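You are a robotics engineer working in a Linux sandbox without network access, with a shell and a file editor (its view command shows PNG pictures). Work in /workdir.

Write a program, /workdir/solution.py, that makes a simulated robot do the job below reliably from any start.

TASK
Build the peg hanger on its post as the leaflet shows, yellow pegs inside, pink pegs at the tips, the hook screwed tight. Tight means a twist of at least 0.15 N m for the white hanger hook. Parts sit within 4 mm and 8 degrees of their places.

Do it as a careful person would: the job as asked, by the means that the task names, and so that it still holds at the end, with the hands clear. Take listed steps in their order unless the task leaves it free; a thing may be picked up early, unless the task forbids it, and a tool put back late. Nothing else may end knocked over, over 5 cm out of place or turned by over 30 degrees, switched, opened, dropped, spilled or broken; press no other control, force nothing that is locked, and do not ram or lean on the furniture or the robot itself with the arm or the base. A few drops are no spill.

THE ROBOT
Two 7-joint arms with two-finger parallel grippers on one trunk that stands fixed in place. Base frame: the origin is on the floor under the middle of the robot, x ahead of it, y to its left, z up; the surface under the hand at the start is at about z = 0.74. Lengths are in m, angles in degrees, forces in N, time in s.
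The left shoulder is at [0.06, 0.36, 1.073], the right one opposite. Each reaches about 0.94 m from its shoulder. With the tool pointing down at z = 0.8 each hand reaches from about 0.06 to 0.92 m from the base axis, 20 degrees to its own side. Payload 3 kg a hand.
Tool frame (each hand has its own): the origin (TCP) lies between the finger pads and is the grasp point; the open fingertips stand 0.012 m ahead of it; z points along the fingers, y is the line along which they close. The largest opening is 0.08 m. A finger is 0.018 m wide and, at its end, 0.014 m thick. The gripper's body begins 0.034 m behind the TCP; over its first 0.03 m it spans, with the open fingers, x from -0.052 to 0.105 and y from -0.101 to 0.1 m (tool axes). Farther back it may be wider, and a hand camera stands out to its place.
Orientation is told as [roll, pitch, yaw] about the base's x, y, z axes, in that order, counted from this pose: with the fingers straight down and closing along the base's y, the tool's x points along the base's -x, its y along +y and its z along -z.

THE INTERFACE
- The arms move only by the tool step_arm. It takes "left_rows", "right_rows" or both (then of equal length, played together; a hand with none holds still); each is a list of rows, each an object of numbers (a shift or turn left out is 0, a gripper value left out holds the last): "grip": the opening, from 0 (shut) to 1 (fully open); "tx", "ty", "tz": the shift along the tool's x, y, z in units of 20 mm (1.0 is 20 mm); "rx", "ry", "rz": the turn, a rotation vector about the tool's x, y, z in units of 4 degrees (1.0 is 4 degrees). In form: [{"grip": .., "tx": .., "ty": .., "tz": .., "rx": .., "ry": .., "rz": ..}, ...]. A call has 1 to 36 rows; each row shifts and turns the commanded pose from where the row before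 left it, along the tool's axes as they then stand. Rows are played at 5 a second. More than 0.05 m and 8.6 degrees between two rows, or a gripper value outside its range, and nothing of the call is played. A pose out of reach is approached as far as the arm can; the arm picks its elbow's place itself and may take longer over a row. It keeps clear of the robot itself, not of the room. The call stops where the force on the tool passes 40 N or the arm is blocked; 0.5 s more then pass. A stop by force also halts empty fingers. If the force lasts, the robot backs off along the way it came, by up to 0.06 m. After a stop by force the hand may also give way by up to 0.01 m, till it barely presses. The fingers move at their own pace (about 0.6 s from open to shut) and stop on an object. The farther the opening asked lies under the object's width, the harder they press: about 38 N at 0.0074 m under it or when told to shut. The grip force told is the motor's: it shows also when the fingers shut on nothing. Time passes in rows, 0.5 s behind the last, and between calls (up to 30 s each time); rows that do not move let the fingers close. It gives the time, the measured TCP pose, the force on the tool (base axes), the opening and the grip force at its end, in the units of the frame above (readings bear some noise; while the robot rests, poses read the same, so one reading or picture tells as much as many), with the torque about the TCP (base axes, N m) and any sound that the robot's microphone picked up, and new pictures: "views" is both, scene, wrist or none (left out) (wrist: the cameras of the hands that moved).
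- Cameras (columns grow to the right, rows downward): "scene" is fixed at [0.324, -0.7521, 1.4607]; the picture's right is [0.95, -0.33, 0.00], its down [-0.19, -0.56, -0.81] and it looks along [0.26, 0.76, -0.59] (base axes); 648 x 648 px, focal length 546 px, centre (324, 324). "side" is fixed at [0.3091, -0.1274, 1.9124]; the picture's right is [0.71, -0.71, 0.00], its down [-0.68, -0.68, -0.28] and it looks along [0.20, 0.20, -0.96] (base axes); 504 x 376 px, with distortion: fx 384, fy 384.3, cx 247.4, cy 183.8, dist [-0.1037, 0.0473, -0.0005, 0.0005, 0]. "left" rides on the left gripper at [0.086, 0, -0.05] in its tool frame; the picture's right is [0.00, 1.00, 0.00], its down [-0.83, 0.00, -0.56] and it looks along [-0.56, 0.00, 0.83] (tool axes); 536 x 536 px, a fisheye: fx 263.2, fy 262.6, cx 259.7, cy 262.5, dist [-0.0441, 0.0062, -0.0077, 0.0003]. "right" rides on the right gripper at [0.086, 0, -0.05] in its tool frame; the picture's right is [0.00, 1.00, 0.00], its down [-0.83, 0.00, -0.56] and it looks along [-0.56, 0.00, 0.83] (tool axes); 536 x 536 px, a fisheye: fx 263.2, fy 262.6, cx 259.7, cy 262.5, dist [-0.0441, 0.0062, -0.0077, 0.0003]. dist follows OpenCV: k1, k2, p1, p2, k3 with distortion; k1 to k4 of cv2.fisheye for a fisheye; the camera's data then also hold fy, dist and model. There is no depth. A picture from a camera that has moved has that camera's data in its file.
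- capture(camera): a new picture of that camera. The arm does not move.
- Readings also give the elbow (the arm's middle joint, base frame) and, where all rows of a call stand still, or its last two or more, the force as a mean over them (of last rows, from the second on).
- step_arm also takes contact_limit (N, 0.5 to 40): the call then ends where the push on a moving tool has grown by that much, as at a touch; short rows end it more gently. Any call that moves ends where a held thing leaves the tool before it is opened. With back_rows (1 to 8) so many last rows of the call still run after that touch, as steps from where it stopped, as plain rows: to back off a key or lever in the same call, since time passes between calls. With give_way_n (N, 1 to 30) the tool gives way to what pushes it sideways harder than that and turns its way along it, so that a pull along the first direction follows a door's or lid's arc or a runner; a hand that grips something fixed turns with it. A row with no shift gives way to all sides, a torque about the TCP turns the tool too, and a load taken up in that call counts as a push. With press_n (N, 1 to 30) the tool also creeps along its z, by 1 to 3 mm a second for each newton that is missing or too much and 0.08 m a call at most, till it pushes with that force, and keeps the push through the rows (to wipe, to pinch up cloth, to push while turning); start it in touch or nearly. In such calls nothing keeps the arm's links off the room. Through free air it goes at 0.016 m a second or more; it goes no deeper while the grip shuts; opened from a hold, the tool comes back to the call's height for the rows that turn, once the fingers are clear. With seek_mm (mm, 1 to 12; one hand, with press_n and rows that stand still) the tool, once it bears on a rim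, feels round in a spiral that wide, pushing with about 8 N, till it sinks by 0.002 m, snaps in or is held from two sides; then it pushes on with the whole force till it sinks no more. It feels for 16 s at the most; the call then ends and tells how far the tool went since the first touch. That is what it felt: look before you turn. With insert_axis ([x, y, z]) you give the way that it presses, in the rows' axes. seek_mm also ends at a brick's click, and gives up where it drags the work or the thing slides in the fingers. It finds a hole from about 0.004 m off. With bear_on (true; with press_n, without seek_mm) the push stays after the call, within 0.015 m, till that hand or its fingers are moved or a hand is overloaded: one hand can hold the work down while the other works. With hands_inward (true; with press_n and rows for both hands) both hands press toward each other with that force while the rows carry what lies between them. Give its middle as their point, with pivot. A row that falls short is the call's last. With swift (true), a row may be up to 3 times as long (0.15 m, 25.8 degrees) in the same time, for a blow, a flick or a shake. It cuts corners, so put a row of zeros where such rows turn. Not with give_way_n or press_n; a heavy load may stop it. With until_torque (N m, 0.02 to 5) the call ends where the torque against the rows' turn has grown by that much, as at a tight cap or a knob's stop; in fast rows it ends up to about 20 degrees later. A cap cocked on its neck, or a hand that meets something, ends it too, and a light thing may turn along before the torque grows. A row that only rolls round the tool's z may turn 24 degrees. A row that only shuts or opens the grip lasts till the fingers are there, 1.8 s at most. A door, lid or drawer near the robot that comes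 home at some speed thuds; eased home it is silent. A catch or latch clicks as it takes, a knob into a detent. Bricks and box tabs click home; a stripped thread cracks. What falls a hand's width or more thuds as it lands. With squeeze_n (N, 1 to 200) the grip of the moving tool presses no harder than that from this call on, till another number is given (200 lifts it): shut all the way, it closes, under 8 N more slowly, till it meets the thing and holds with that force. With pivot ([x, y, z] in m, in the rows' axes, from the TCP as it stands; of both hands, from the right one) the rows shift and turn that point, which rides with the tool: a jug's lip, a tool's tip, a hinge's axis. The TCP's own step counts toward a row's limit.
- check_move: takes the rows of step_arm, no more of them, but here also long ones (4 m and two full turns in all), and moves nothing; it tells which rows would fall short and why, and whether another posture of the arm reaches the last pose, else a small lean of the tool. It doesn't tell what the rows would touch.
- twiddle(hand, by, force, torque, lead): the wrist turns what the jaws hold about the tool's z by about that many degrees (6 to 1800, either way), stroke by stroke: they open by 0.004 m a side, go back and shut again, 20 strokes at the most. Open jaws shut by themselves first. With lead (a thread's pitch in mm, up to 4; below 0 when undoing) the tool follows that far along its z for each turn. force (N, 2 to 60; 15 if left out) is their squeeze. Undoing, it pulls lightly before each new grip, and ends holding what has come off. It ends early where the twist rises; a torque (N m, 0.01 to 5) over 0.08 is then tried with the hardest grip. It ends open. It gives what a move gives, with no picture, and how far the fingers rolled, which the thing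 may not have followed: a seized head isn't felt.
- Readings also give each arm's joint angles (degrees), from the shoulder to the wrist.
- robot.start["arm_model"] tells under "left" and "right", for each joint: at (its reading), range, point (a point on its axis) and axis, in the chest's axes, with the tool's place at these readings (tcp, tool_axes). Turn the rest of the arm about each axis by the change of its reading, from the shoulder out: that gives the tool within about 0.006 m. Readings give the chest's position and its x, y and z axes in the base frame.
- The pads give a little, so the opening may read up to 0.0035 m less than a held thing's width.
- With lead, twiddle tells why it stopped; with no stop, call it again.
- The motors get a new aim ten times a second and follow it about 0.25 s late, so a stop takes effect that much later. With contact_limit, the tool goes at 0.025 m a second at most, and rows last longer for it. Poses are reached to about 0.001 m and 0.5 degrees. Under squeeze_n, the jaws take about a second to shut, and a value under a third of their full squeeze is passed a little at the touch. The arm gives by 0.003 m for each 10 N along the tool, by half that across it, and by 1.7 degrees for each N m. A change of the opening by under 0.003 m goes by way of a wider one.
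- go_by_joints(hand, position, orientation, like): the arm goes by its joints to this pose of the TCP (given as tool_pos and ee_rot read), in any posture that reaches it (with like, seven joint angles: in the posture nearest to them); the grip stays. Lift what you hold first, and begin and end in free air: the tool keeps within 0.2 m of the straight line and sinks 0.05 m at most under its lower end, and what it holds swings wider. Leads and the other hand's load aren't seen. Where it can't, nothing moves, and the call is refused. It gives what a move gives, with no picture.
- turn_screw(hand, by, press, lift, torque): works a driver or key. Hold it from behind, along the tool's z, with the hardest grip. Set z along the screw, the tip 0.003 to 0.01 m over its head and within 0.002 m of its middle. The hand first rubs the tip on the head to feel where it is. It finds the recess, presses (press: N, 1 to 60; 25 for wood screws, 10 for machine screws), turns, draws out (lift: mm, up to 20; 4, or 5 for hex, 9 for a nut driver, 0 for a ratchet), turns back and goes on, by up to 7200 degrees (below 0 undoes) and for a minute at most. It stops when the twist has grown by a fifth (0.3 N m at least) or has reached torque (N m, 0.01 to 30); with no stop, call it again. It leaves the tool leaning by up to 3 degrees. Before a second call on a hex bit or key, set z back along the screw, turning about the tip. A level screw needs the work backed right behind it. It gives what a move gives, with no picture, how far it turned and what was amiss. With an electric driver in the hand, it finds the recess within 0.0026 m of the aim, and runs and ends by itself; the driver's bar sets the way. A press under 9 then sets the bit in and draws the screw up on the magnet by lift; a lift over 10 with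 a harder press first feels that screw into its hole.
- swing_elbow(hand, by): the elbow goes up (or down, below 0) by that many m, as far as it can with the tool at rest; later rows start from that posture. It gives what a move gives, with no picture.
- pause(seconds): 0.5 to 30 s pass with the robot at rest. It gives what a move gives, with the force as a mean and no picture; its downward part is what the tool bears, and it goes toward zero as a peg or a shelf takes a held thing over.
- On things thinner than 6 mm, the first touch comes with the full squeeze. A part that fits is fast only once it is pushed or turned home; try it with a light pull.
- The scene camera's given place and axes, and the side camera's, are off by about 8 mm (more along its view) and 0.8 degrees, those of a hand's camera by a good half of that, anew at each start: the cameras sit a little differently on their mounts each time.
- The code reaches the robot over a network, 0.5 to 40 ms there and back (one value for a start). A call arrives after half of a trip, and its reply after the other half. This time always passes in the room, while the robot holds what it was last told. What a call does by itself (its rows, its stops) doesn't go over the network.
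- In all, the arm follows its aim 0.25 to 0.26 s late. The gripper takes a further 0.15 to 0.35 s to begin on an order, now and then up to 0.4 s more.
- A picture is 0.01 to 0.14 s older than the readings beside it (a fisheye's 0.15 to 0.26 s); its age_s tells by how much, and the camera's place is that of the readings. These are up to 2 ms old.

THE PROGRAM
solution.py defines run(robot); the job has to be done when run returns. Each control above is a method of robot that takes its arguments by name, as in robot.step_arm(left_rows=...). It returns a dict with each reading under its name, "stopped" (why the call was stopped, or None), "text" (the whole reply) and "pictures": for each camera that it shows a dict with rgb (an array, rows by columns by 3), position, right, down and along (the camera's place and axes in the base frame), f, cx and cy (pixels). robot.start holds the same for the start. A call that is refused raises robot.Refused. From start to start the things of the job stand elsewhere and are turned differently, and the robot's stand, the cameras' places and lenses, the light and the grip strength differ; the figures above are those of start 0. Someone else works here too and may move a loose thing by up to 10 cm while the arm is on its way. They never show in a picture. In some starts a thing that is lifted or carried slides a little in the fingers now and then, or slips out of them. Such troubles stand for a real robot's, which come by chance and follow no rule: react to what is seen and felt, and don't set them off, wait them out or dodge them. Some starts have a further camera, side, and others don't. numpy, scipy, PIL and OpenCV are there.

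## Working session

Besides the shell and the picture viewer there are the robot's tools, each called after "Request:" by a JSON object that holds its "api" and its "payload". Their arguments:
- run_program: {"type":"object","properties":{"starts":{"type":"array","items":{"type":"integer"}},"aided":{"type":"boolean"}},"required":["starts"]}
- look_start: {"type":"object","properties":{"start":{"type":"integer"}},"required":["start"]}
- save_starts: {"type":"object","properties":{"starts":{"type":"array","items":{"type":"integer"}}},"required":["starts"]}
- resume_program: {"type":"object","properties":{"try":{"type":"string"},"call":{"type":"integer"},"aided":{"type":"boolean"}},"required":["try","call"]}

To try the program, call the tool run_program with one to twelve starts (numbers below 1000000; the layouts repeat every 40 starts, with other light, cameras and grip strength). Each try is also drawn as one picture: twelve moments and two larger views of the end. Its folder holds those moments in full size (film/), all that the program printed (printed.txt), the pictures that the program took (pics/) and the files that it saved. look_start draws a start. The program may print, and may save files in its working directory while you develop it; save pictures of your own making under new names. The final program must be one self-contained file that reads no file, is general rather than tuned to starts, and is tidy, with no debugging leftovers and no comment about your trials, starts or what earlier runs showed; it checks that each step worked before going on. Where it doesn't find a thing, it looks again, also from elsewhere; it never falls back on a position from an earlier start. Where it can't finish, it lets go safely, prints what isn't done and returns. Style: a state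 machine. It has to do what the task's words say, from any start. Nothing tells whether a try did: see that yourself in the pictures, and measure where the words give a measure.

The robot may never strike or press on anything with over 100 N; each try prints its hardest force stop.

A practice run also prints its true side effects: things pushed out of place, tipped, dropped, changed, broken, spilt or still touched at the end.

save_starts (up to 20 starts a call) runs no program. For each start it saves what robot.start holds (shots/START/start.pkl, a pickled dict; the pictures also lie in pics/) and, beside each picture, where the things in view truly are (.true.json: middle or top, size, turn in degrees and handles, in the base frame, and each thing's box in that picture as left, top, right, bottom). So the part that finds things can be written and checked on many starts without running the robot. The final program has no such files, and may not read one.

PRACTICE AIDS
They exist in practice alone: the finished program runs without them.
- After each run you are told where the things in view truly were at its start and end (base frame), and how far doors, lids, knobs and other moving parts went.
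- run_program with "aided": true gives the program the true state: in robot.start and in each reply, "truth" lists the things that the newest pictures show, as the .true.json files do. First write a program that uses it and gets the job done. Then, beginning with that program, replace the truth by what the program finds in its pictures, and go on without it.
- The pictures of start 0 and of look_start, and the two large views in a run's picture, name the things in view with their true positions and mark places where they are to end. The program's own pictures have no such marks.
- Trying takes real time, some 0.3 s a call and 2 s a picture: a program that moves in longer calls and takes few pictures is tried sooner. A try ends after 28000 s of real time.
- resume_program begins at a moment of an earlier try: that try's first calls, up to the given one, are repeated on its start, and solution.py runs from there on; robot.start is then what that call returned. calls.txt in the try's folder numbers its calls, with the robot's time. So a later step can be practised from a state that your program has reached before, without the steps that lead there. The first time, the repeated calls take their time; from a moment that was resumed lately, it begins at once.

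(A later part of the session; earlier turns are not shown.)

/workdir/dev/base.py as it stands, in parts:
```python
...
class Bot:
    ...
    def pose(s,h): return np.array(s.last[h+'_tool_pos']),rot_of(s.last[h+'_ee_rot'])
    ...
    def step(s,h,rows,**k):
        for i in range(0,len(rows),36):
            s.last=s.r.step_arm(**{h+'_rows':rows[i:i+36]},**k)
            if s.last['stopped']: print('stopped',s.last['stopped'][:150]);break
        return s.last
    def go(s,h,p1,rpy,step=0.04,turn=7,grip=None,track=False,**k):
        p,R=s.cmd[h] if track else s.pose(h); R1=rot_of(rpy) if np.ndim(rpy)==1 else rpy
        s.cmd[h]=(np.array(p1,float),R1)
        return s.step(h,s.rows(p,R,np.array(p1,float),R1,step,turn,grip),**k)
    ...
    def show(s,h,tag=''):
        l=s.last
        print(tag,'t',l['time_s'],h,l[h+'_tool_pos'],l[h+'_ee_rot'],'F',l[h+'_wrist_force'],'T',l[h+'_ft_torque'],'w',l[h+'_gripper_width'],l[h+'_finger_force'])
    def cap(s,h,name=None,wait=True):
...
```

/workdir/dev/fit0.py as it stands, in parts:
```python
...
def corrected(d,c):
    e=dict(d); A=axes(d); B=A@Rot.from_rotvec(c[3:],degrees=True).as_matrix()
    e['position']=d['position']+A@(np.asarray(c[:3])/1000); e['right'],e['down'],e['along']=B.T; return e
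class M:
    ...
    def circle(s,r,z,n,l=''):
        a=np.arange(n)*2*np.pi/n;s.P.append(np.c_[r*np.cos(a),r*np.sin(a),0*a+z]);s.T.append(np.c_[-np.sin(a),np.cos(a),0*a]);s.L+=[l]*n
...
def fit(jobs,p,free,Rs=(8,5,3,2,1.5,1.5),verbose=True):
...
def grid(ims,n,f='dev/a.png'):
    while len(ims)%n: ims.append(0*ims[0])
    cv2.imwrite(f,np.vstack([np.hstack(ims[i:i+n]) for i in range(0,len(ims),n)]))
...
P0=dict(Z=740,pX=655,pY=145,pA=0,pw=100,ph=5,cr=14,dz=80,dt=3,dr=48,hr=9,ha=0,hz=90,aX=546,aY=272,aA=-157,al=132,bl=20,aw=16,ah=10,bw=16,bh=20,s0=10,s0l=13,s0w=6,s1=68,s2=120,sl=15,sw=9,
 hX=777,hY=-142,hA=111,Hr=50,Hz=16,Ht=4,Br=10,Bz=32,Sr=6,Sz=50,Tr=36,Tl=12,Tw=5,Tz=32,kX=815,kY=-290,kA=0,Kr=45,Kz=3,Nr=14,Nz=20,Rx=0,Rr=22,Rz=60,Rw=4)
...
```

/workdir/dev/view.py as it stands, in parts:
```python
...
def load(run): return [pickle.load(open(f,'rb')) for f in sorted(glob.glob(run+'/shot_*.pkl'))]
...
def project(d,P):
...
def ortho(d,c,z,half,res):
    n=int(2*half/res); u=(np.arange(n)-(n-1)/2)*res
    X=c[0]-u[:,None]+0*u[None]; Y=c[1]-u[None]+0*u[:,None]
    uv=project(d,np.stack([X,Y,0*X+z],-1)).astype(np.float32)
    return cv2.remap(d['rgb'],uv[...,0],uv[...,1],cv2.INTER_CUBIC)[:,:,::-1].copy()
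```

View /workdir/dev/a.png

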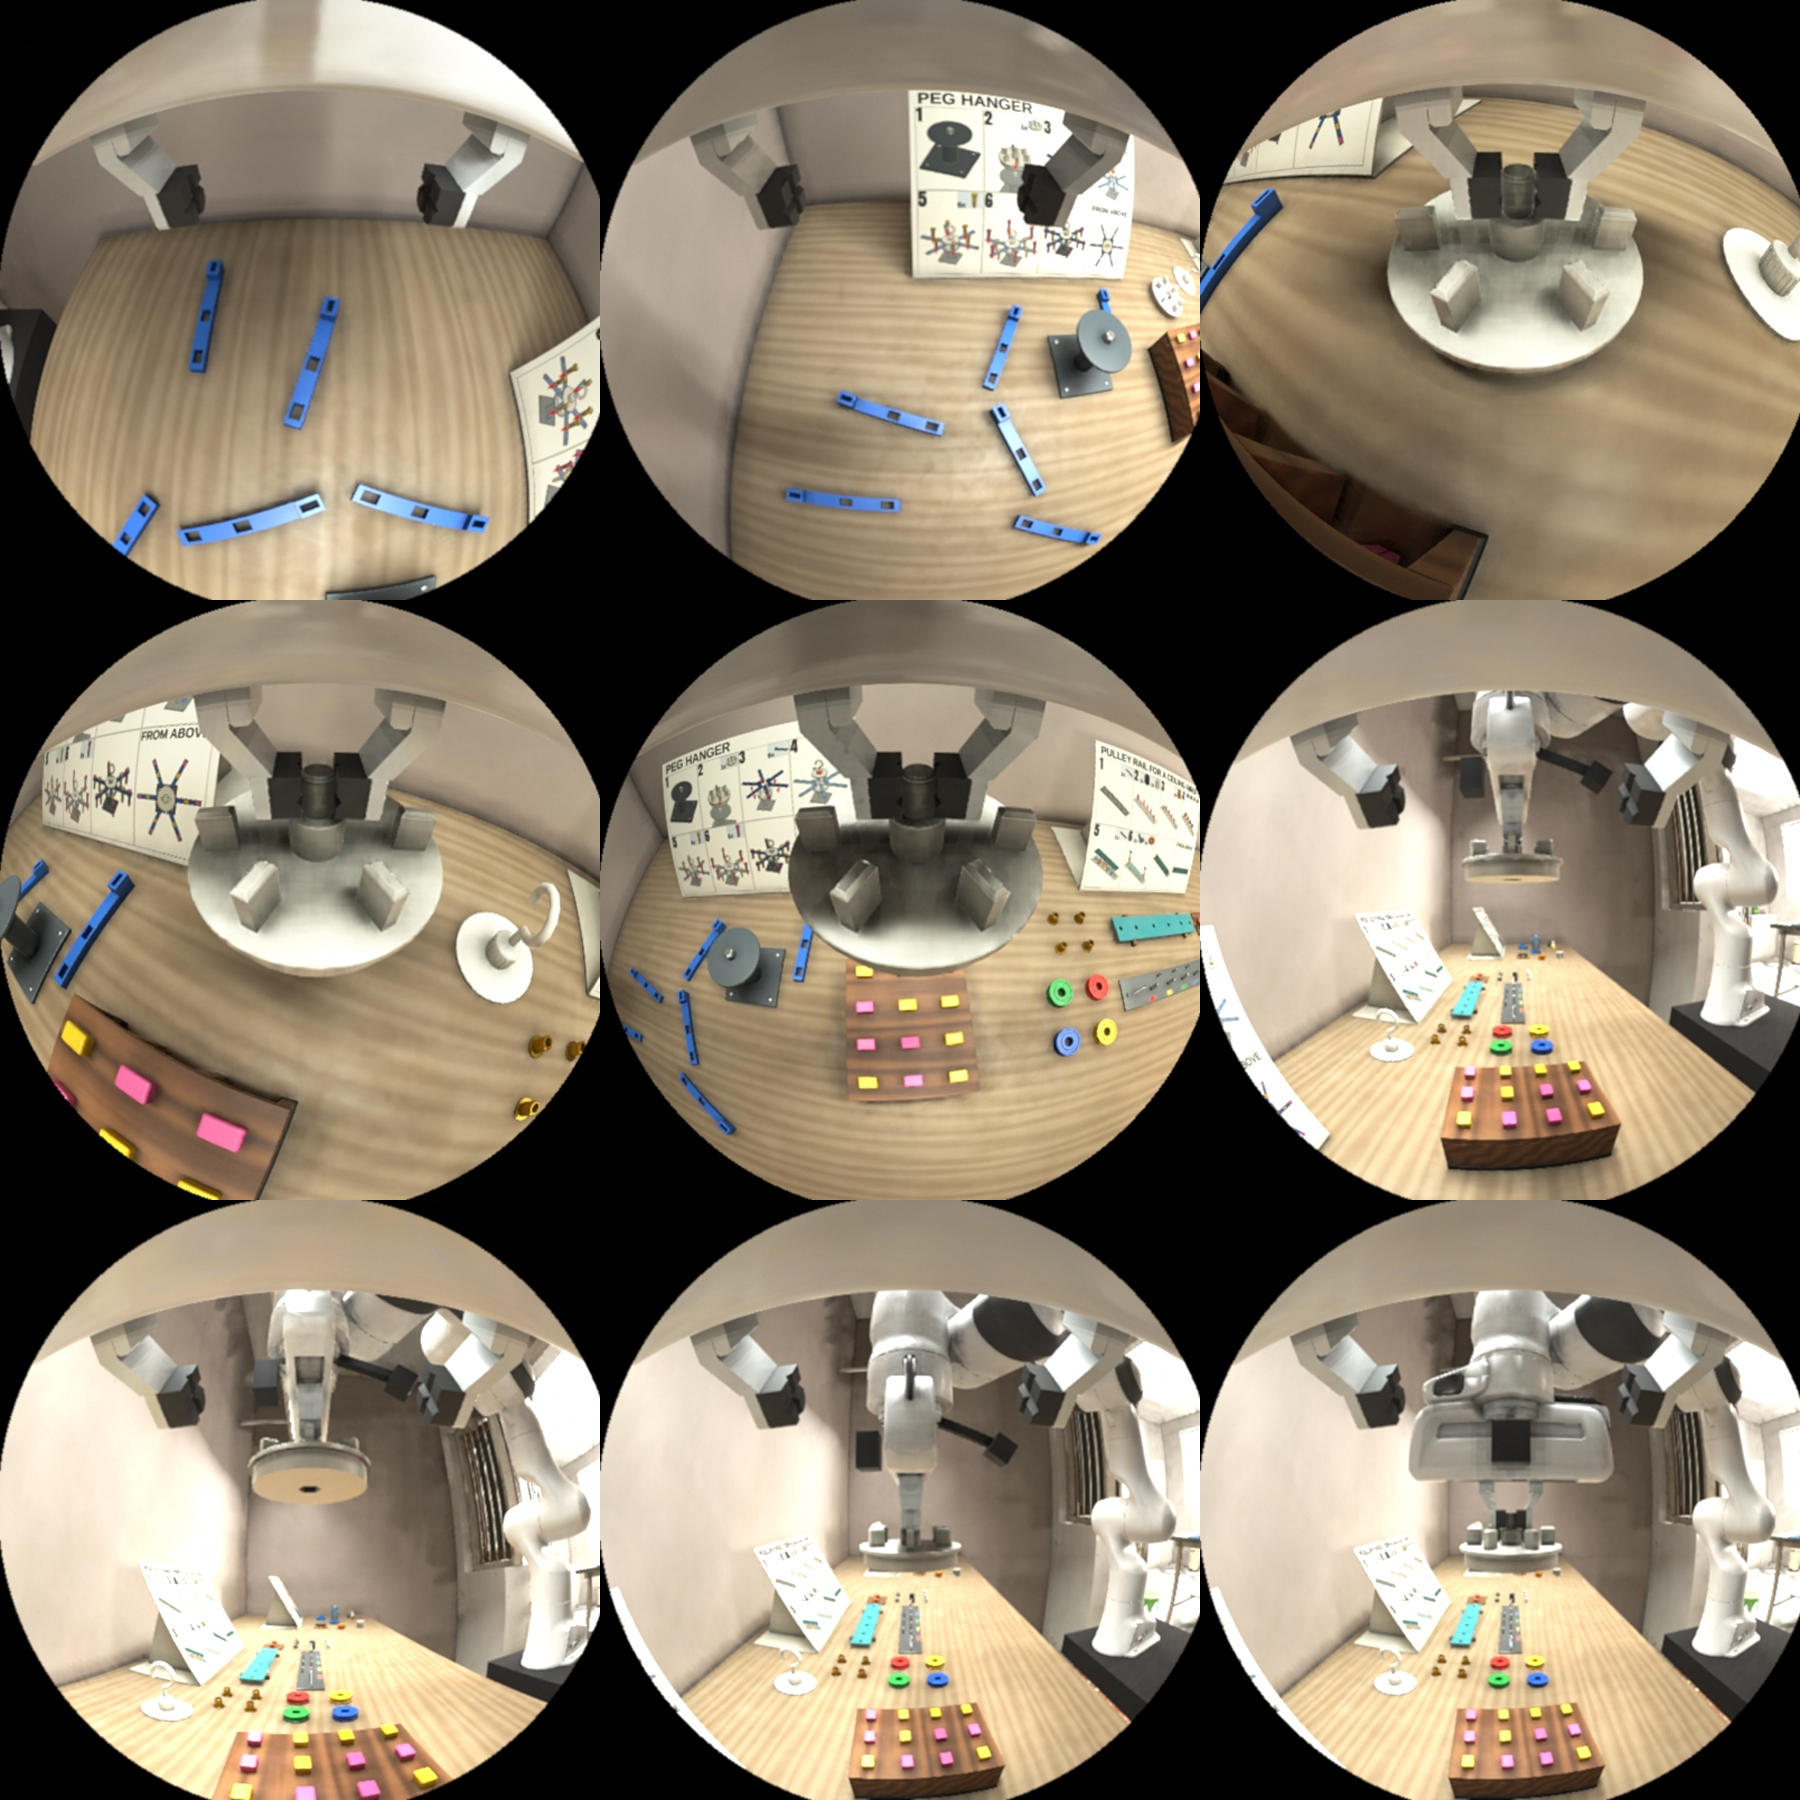

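```bash
cd /workdir; cat >> dev/fit0.py <<'EOF'
sa,ca=np.sin(np.radians(34.25)),np.cos(np.radians(34.25))
MR=np.array([[0,1,0],[-ca,0,-sa],[-sa,0,ca]]).T;MP=np.array([0.086,0,-0.05])
def retool(S):
    for d in S:
        p,R=d['tool'];d['position']=p+R@MP;d['right'],d['down'],d['along']=(R@MR).T
    return S
EOF
python3 -c "
import sys; sys.path.insert(0,'dev')
from fit0 import *
S=retool(load('runs/005_start0'))
p=dict(P0,pX=660,pY=150,kX=839,kY=-295,Rz=68,Kr=45,dz=77,dr=47,hz=89,bl=21,s0=10.5,s0l=14.6,s0w=6.6,s1=70.3,s2=118.2,sw=9.7,Tl=14,Tw=6,Tz=33,Bz=34,Rr=21,Nr=15,Nz=23,ly=2.5,lx=1,lz=2,rx=3,ry=1,rz=6)
L=['l'+k for k in 'xyzabc'];Rr=['r'+k for k in 'xyzabc']
J=[(post,S[i]) for i in range(9)];JA=[(arm,S[i]) for i in range(9,17)]
fit(J+JA,p,['pX','pY','aX','aY']+L[:3],Rs=(8,5),verbose=0)
fit(J+JA,p,['pX','pY','pA','aX','aY','aA','dz','dr']+L,Rs=(5,3),verbose=0)
fit(J+JA,p,['Z','pX','pY','pA','aX','aY','aA','dz','dr','pw','hr','ha','hz','dt','bl','aw','ah','bw','bh','s0','s0l','s0w','s1','s2','sl','sw','al']+L,Rs=(4,3,2,2,1.5,1.5))
JH=[(hub,S[i]) for i in range(19,26)];JK=[(hook,S[i]) for i in range(26,33)]
p['Z']=740
fit(JH+JK,p,['hX','hY','kX','kY']+Rr[:3],Rs=(10,8,5),verbose=0)
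fit(JH+JK,p,['hX','hY','hA','Hz','kX','kY','kA','Kr','Rz','Rr']+Rr,Rs=(8,5,3),verbose=0)
fit(JH+JK,p,['hX','hY','hA','Hz','kX','kY','kA','Kr','Rz','Rr','Hr','Br','Bz','Sr','Sz','Tr','Tl','Tw','Tz','Kz','Nr','Nz','Rx','Rw']+Rr,Rs=(5,4,3,2,2,1.5,1.5))
pickle.dump(p,open('dev/p0.pkl','wb'))
c=lambda d:corrected(d,[p[d['cam'][0]+k] for k in 'xyzabc'])
def side(d,P0,u,v,half,res):
    n=int(2*half/res);a=(np.arange(n)-(n-1)/2)*res;uv=project(c(d),np.array(P0)+a[None,:,None]*np.array(u)+a[:,None,None]*np.array(v)).astype(np.float32)
    im=cv2.remap(d['rgb'],uv[...,0],uv[...,1],cv2.INTER_CUBIC)[:,:,::-1].copy()
    k=half/6 if half<.05 else 0.02
    for i in np.arange(-10,11):
        for j in np.arange(-10,11): cv2.circle(im,(int(round((n-1)/2+i*k/res)),int(round((n-1)/2+j*k/res))),1+2*(i==0 or j==0),(0,0,255),-1)
    return im
t=np.array(S[38]['read']['right_tool_pos'])
grid([side(S[38],t-[0,0,0.0475],[1,0,0],[0,-1,0],0.03,0.0001),side(S[39],t+[0,0,0.06],[-1,0,0],[0,0,-1],0.15,0.0005),side(S[40],t+[0,0,0.06],[-1,0,0],[0,0,-1],0.15,0.0005)],3)
"

```

```text
n 2610 med 0.243 Z=739.89±0.06 pX=659.92±0.01 pY=149.99±0.01 pA=-0.18±0.04 aX=546.47±0.04 aY=272.00±0.02 aA=-156.87±0.02 dz=77.57±0.05 dr=46.75±0.02 pw=100.27±0.05 hr=9.26±0.02 ha=0.76±0.27 hz=87.87±0.06 dt=4.21±0.07 bl=20.92±0.04 aw=16.03±0.02 ah=9.56±0.05 bw=15.77±0.04 bh=19.67±0.05 s0=10.39±0.05 s0l=14.43±0.08 s0w=6.41±0.05 s1=70.74±0.05 s2=118.83±0.06 sl=14.73±0.04 sw=9.63±0.03 al=132.63±0.06 lx=0.03±0.05 ly=1.90±0.06 lz=2.15±0.05 la=-0.62±0.02 lb=0.54±0.02 lc=0.33±0.02
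n 3321 med 0.267 hX=776.98±0.01 hY=-142.38±0.02 hA=110.76±0.02 Hz=18.30±0.05 kX=838.74±0.02 kY=-294.70±0.02 kA=-1.88±0.05 Kr=44.90±0.02 Rz=69.70±0.06 Rr=20.65±0.03 Hr=49.82±0.02 Br=9.85±0.02 Bz=34.01±0.06 Sr=5.57±0.02 Sz=49.73±0.06 Tr=36.02±0.02 Tl=13.80±0.02 Tw=5.85±0.02 Tz=35.14±0.06 Kz=4.42±0.05 Nr=14.92±0.02 Nz=24.30±0.06 Rx=0.26±0.04 Rw=4.36±0.01 rx=3.50±0.04 ry=3.71±0.07 rz=4.96±0.05 ra=-0.03±0.02 rb=-0.26±0.01 rc=0.31±0.01
```

View /workdir/dev/a.png

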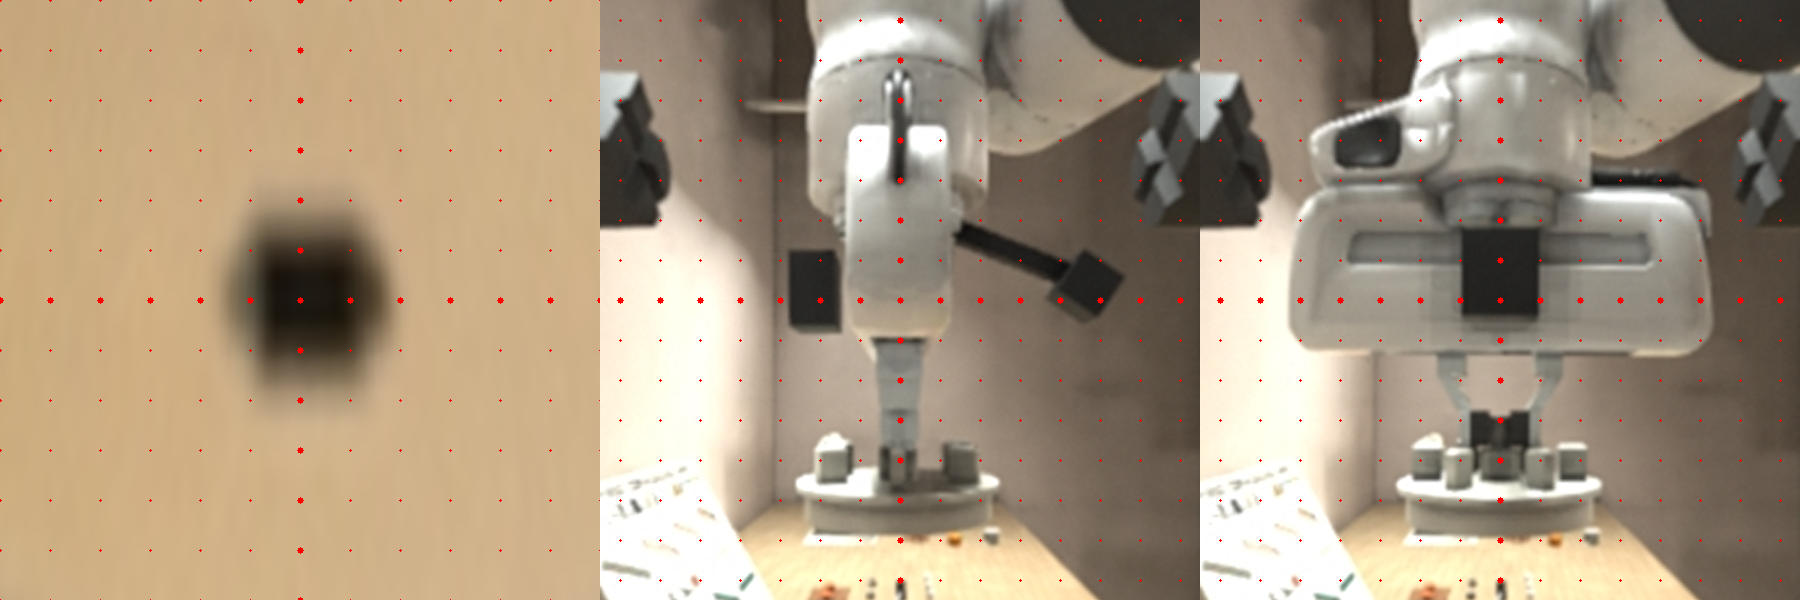

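```bash
cd /workdir; python3 -c "
import sys; sys.path.insert(0,'dev')
from view import *
ims=[]
for s in range(20):
    d=pickle.load(open(f'shots/{s}/start.pkl','rb'))
    im=ortho(d['pictures']['right'],(0.72,-0.2),0.745,0.36,0.002)
    for x in np.arange(0.4,1.11,0.1):
        for y in np.arange(-0.6,0.21,0.1):
            cv2.circle(im,(int(179.5-(y+.2)/.002),int(179.5-(x-.72)/.002)),1,(0,0,255),-1)
    c=(int(179.5-(-.36+.2)/.002),int(179.5-(0.06-.72)/.002));cv2.circle(im,c,403,(0,255,0),1)
    c=(int(179.5-(.36+.2)/.002),int(179.5-(0.06-.72)/.002));cv2.circle(im,c,403,(255,255,0),1)
    cv2.putText(im,str(s),(5,25),0,1,(0,255,0),2); ims.append(im)
cv2.imwrite('dev/a.png',np.vstack([np.hstack(ims[i*5:i*5+5]) for i in range(4)]))
"
```

```text
(no output)
```

View /workdir/dev/a.png

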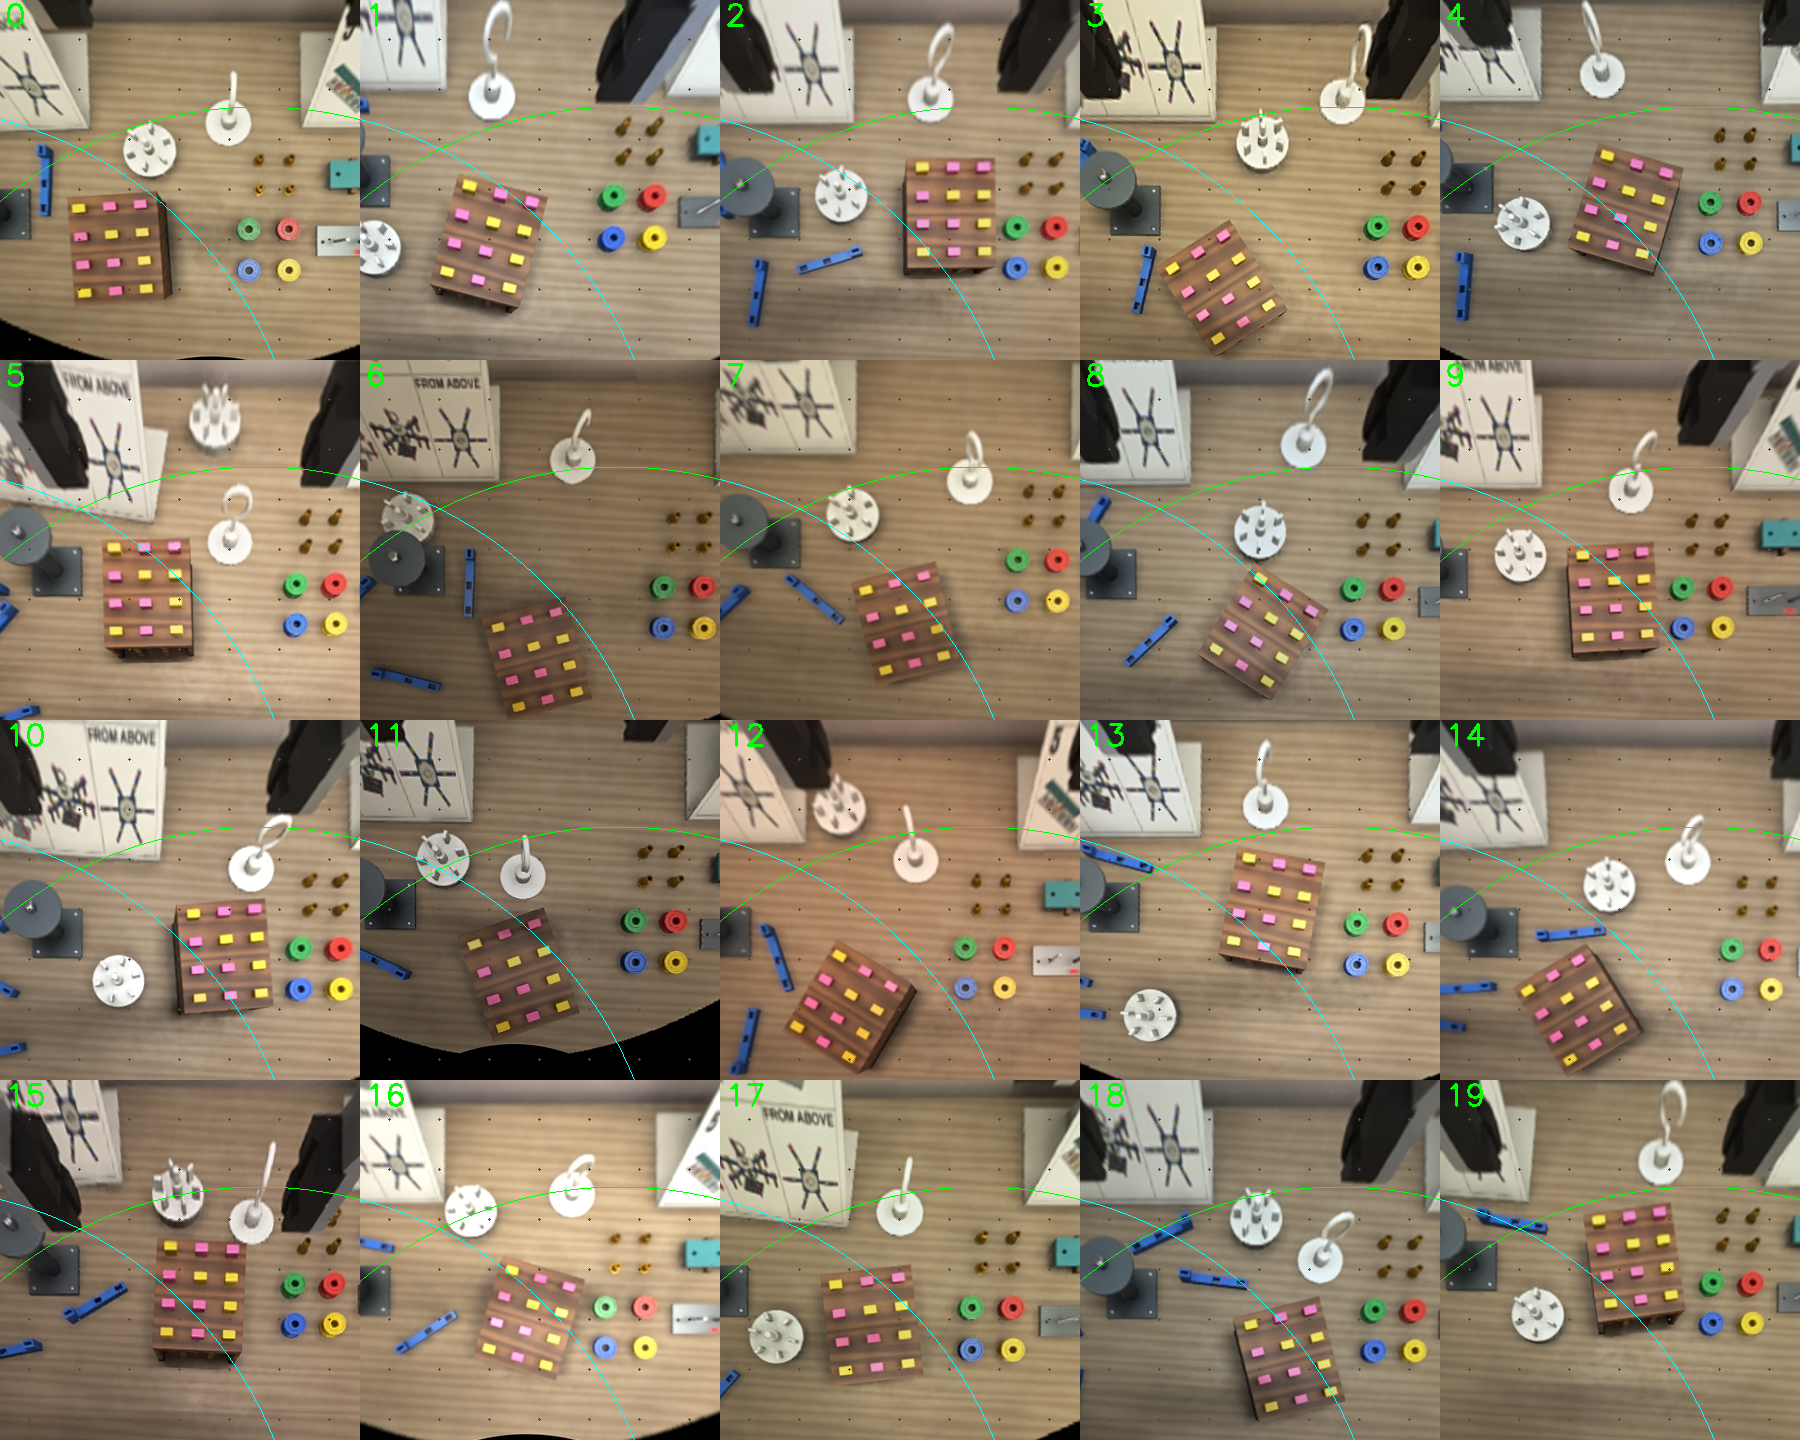

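```bash
cd /workdir; cat > dev/col.py <<'EOF'
import sys; sys.path.insert(0,'dev')
from fit0 import *
import json
def feats(rgb):
    L=np.log(cv2.GaussianBlur(rgb,(0,0),0.8).astype(np.float32)+6); return np.dstack([L[...,0]-L[...,1],L[...,2]-L[...,1],L[...,1]])
def samp(F,d,P):
    uv=project(d,np.array(P)).reshape(-1,2);ok=(np.hypot(*(uv-[260,262]).T)<250)&(uv[:,1]<330);uv=uv[ok].astype(int);return F[uv[:,1],uv[:,0]]
out={}
ims=[]
for s in range(20):
    d0=pickle.load(open(f'shots/{s}/start.pkl','rb'));T=json.load(open(f'shots/{s}/pics/000_scene.true.json'))['things']
    for h in('left','right'):
        d=d0['pictures'][h];F=feats(d['rgb']);X,Y=np.meshgrid(np.arange(.4,.8,.01),np.arange(-.4,.45,.01))
        w=np.median(samp(F,d,np.dstack([X,Y,0*X+.74])),0);out.setdefault('wood',[]).append(w);F=F-w
        if s<10:
            im=np.dstack([F[...,1]*250+100,F[...,2]*80+128,F[...,0]*400+128]).clip(0,255).astype(np.uint8)[::-1,::-1];ims.append(cv2.resize(im,(360,360),interpolation=cv2.INTER_AREA))
        for t in T:
            c=np.array(t['centre']);a=np.radians(t['yaw'])
            P=[c+[0,0,.032]] if 'peg' in t['name'] else [c+.02*np.array([-np.cos(a),-np.sin(a),0])] if 'arm' in t['name'] else [c+[-.022,0,-.007]]
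            v=samp(F,d,P)
            if len(v) and np.linalg.norm(c[:2]-d['position'][:2])<.3: out.setdefault(t['name'],[]).append(v[0])
for k,v in out.items(): print(k,len(v),np.percentile(v,[0,5,25,50,75,95,100],axis=0).T.round(2).tolist())
grid(ims,5)
EOF
python3 dev/col.py
```

```text
wood 40 [[0.09, 0.09, 0.12, 0.14, 0.16, 0.18, 0.24], [-0.28, -0.27, -0.24, -0.2, -0.18, -0.16, -0.13], [4.42, 4.63, 4.76, 4.82, 4.93, 5.04, 5.17]]
blue hanger arm 80 [[-0.76, -0.71, -0.64, -0.54, -0.39, -0.3, -0.12], [0.29, 0.44, 0.54, 0.67, 0.73, 0.78, 0.78], [-0.72, -0.56, -0.26, -0.04, 0.09, 0.3, 0.36]]
white hanger hub 15 [[-0.15, -0.15, -0.14, -0.14, -0.13, -0.13, -0.12], [0.15, 0.15, 0.16, 0.17, 0.19, 0.21, 0.22], [0.37, 0.45, 0.52, 0.64, 0.68, 0.76, 0.78]]
yellow hanger peg 101 [[-0.15, -0.13, -0.09, -0.06, -0.02, 0.04, 0.05], [-1.12, -0.9, -0.7, -0.56, -0.42, -0.25, -0.12], [-0.19, 0.29, 0.55, 0.63, 0.7, 0.78, 0.82]]
pink hanger peg 103 [[-0.05, 0.17, 0.29, 0.39, 0.48, 0.59, 0.67], [0.32, 0.37, 0.45, 0.49, 0.53, 0.59, 0.63], [-0.84, -0.34, 0.03, 0.19, 0.26, 0.36, 0.45]]
```

View /workdir/dev/a.png

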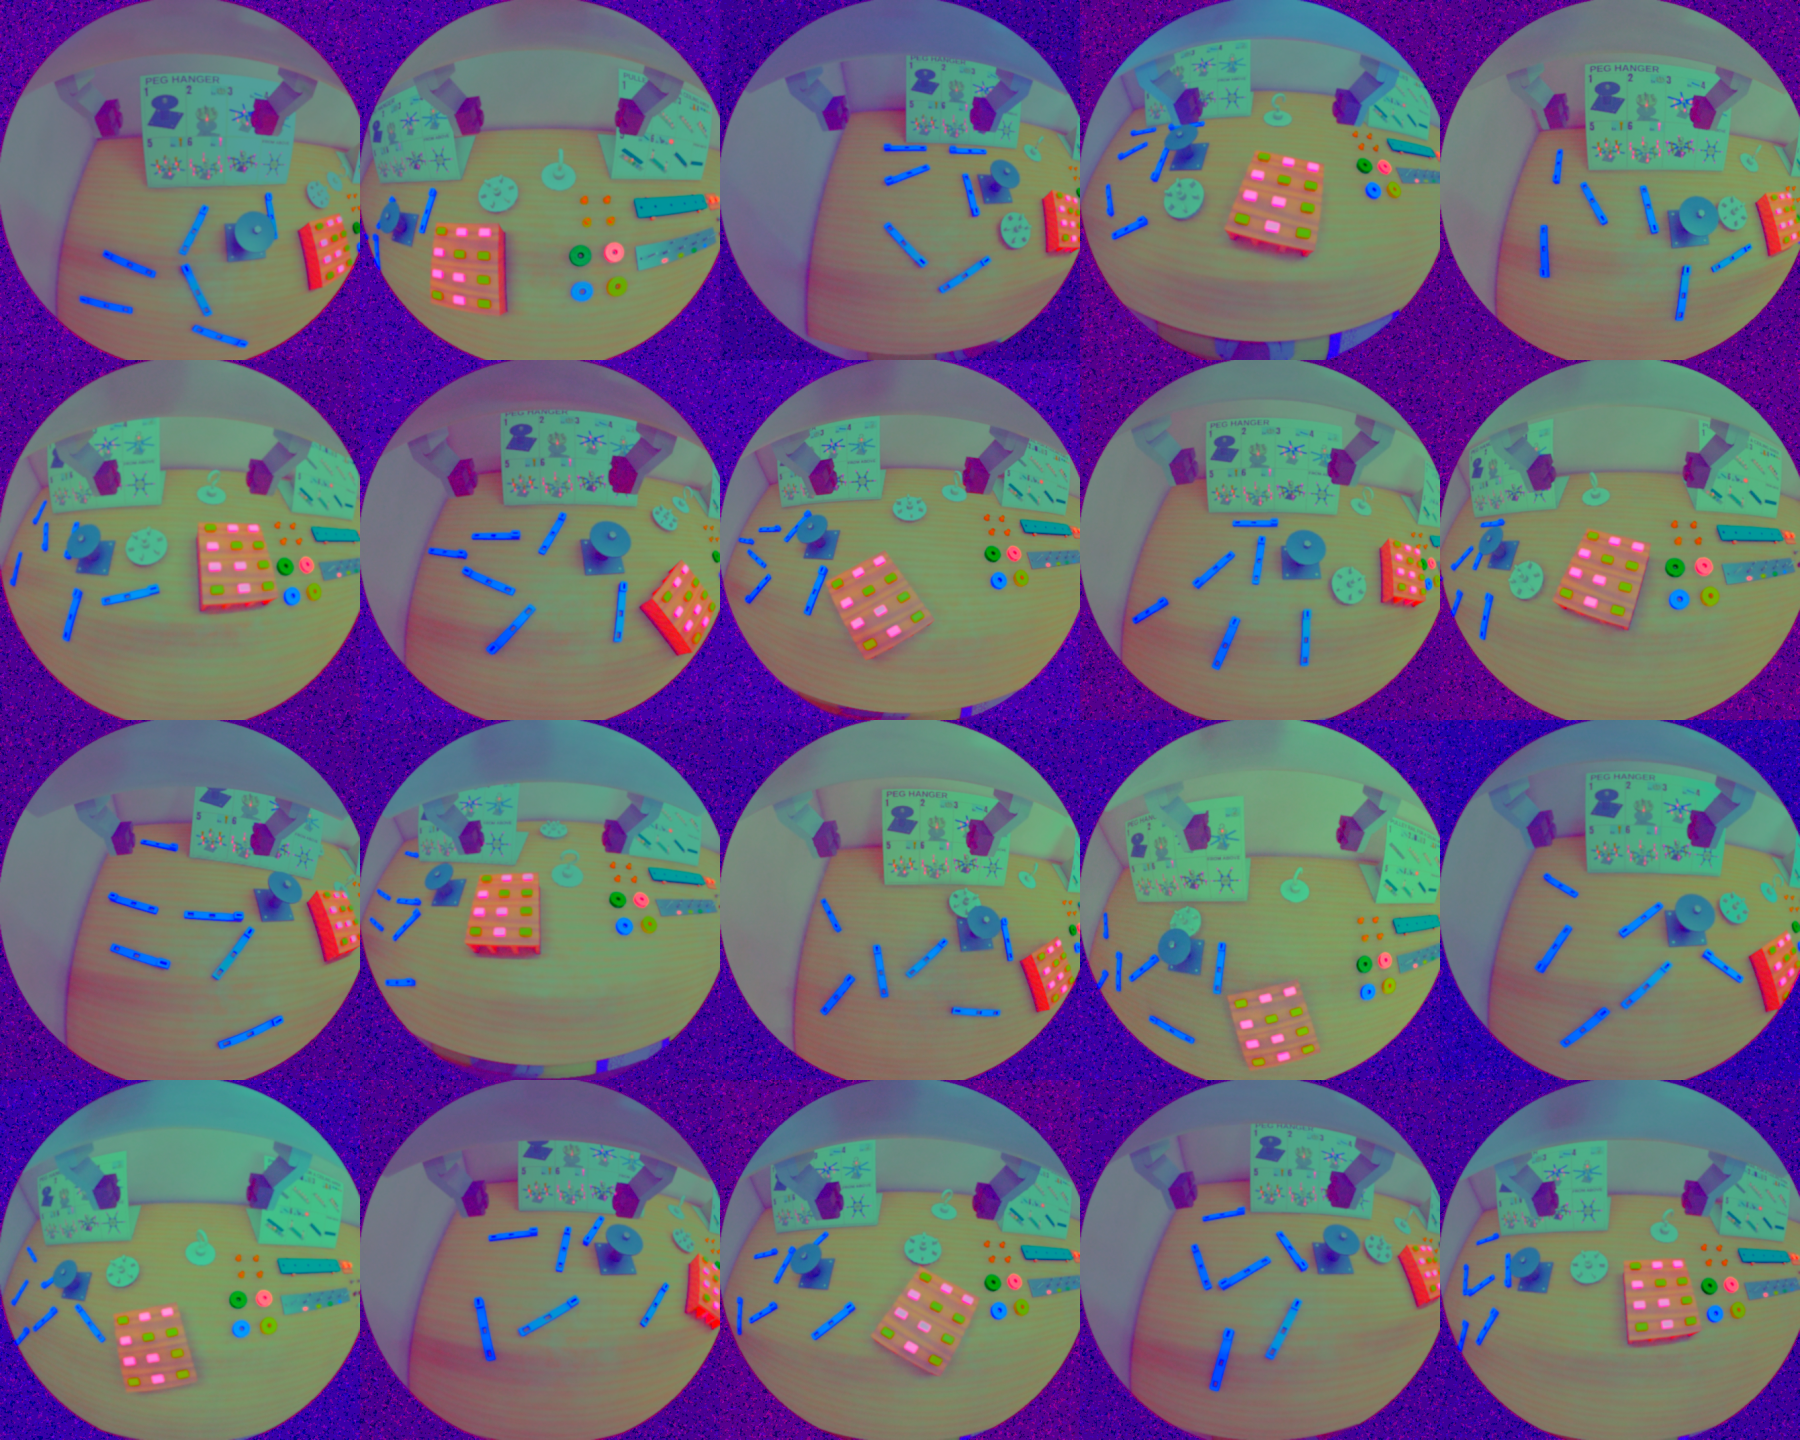

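```bash
cd /workdir; cat dev/base.py > solution.py; cat >> solution.py <<'EOF'
def u(a): return np.array([np.cos(np.radians(a)),np.sin(np.radians(a)),0])
def fine(b,h,p,rpy):
    p=np.array(p,float);b.go(h,p+[0,0,0.004],rpy,track=True);c=p.copy()
    for i in range(3):
        b.go(h,c,rpy,track=True);e=b.pose(h)[0]-p
        if np.hypot(*e[:2])<0.0003:break
        c[:2]-=e[:2]*0.8
    print('fine',(e*1000).round(1));return c
def down(b,h,mm,n,tag):
    for i in range(n):
        b.step(h,[dict(tz=mm/20)]);b.show(h,tag)
        if b.last[h+'_wrist_force'][2]>8:break
    print([l for l in b.last['text'].split('\n') if 'sound' in l or 'heard' in l])
def sync(b,h): b.cmd[h]=b.pose(h)
def run(robot):
    b=Bot(robot);P=np.array([0.66,0.15,0])
    G=lambda h,p,r,**k:b.go(h,p,r,track=True,**k)
    G('left',[0.4,0.35,1.1],[0,0,0])
    r=robot.check_move(right_rows=[dict(tx=-10),dict(tx=-10),dict(rz=40),dict(rz=-130)]);print({k:v for k,v in r.items() if k!='pictures'})
    G('right',[0.777,-0.1424,0.9],[0,0,20.8],grip=0.3);fine(b,'right',[0.777,-0.1424,0.7885],[0,0,20.8]);b.step('right',[dict(grip=0)]);b.show('right','grip')
    G('right',[0.777,-0.1424,0.89],[0,0,20.8]);G('right',P+[0,0,0.89],[0,0,60]);fine(b,'right',P+[0,0,0.879],[0,0,60]);b.cap('right','hubover')
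    down(b,'right',2,9,'hub');b.cap('right','hubin');b.step('right',[dict(grip=0.3)]);sync(b,'right');G('right',P+[0,0,0.93],[0,0,60]);b.cap('right','hubdone');G('right',[0.6,-0.2,1.0],[0,0,0])
    for (c,a,phi) in (((0.5465,0.272),-156.9,210),((0.694,0.275),154,270)):
        g=np.array([*c,0.7535])-u(a)*(0.0557-0.025);y0=(a+360)%360-180;y1=phi-180
        G('left',g+[0,0,0.15],[0,0,y0],grip=0.35);G('left',g+[0,0,0.03],[0,0,y0]);b.cap('left','armnear');fine(b,'left',g,[0,0,y0]);b.step('left',[dict(grip=0)]);b.show('left','grip')
        G('left',g+[0,0,0.14],[0,0,y0]);t=P+u(phi)*0.061
        G('left',t+[0,0,0.89],[0,0,y1]);fine(b,'left',t+[0,0,0.869],[0,0,y1]);b.cap('left','armover')
        down(b,'left',3,9,'arm');b.cap('left','armin');b.step('left',[dict(grip=0.35)]);sync(b,'left');G('left',t+[0,0,0.92],[0,0,y1]);b.cap('left','armdone')
    G('left',[0.45,0.3,1.05],[0,0,0])
    k=np.array([0.8387,-0.2947,0.83]);G('right',k+[0,0,0.07],[0,0,-2],grip=0.3);fine(b,'right',k,[0,0,-2]);b.step('right',[dict(grip=0)]);b.show('right','grip');b.cap('right','hookgrip')
    G('right',k+[0,0,0.06],[0,0,-2]);G('right',[0.7,-0.1,0.98],[0,0,30]);G('right',P+[0,0,0.98],[0,0,150]);fine(b,'right',P+[0,0,0.961],[0,0,150]);b.cap('right','hookover')
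    down(b,'right',2,9,'hook');b.cap('right','hookon')
EOF
```

```text
(no output)
```

Request:
{"api": "run_program", "payload": {"starts": [0]}}

```text
start 0: the program crashed; ended at 3 s after 2 calls; force stops 0; side effects: none; picture: runs/006_start0/film.png
truly, at the start (base frame, m): white hanger hub middle [0.777, -0.142, 0.765], turned 111.0 degrees; blue hanger arm middle [0.546, 0.272, 0.75], turned -157.0 degrees; yellow hanger peg middle [0.513, -0.053, 0.778], turned -86.0 degrees; pink hanger peg middle [0.516, -0.103, 0.778], turned -86.0 degrees; blue hanger arm middle [0.422, 0.221, 0.75], turned 61.0 degrees; yellow hanger peg middle [0.565, -0.149, 0.778], turned -86.0 degrees; pink hanger peg middle [0.559, -0.05, 0.778], turned -86.0 degrees; blue hanger arm middle [0.488, 0.482, 0.75], turned -90.0 degrees; yellow hanger peg middle [0.519, -0.152, 0.778], turned -86.0 degrees; pink hanger peg middle [0.562, -0.1, 0.778], turned -86.0 degrees; blue hanger arm middle [0.694, 0.275, 0.75], turned 154.0 degrees; yellow hanger peg middle [0.608, -0.097, 0.778], turned -86.0 degrees; pink hanger peg middle [0.605, -0.047, 0.778], turned -86.0 degrees; blue hanger arm middle [0.602, 0.428, 0.75], turned -107.0 degrees; yellow hanger peg middle [0.611, -0.147, 0.778], turned -86.0 degrees; pink hanger peg middle [0.657, -0.144, 0.778], turned -86.0 degrees
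truly, at the end (base frame, m): white hanger hub middle [0.777, -0.142, 0.765], turned 111.0 degrees; blue hanger arm middle [0.546, 0.272, 0.75], turned -157.0 degrees; yellow hanger peg middle [0.513, -0.053, 0.778], turned -86.0 degrees; pink hanger peg middle [0.516, -0.103, 0.778], turned -86.0 degrees; blue hanger arm middle [0.422, 0.221, 0.75], turned 61.0 degrees; yellow hanger peg middle [0.565, -0.149, 0.778], turned -86.0 degrees; pink hanger peg middle [0.559, -0.05, 0.778], turned -86.0 degrees; blue hanger arm middle [0.488, 0.482, 0.75], turned -90.0 degrees; yellow hanger peg middle [0.519, -0.152, 0.778], turned -86.0 degrees; pink hanger peg middle [0.562, -0.1, 0.778], turned -86.0 degrees; blue hanger arm middle [0.694, 0.275, 0.75], turned 154.0 degrees; yellow hanger peg middle [0.608, -0.097, 0.778], turned -86.0 degrees; pink hanger peg middle [0.605, -0.047, 0.778], turned -86.0 degrees; blue hanger arm middle [0.602, 0.428, 0.75], turned -107.0 degrees; yellow hanger peg middle [0.611, -0.147, 0.778], turned -86.0 degrees; pink hanger peg middle [0.657, -0.144, 0.778], turned -86.0 degrees
Traceback (most recent call last):
  File "solution.py", line 60, in run
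    r=robot.check_move(right_rows=[dict(tx=-10),dict(tx=-10),dict(rz=40),dict(rz=-130)]);print({k:v for k,v in r.items() if k!='pictures'})
Refused: -130 is not a number from -100 to 100
```

```bash
cd /workdir; sed -i 's/dict(rz=-130)/dict(rz=-90)/' solution.py
```

```text
(no output)
```

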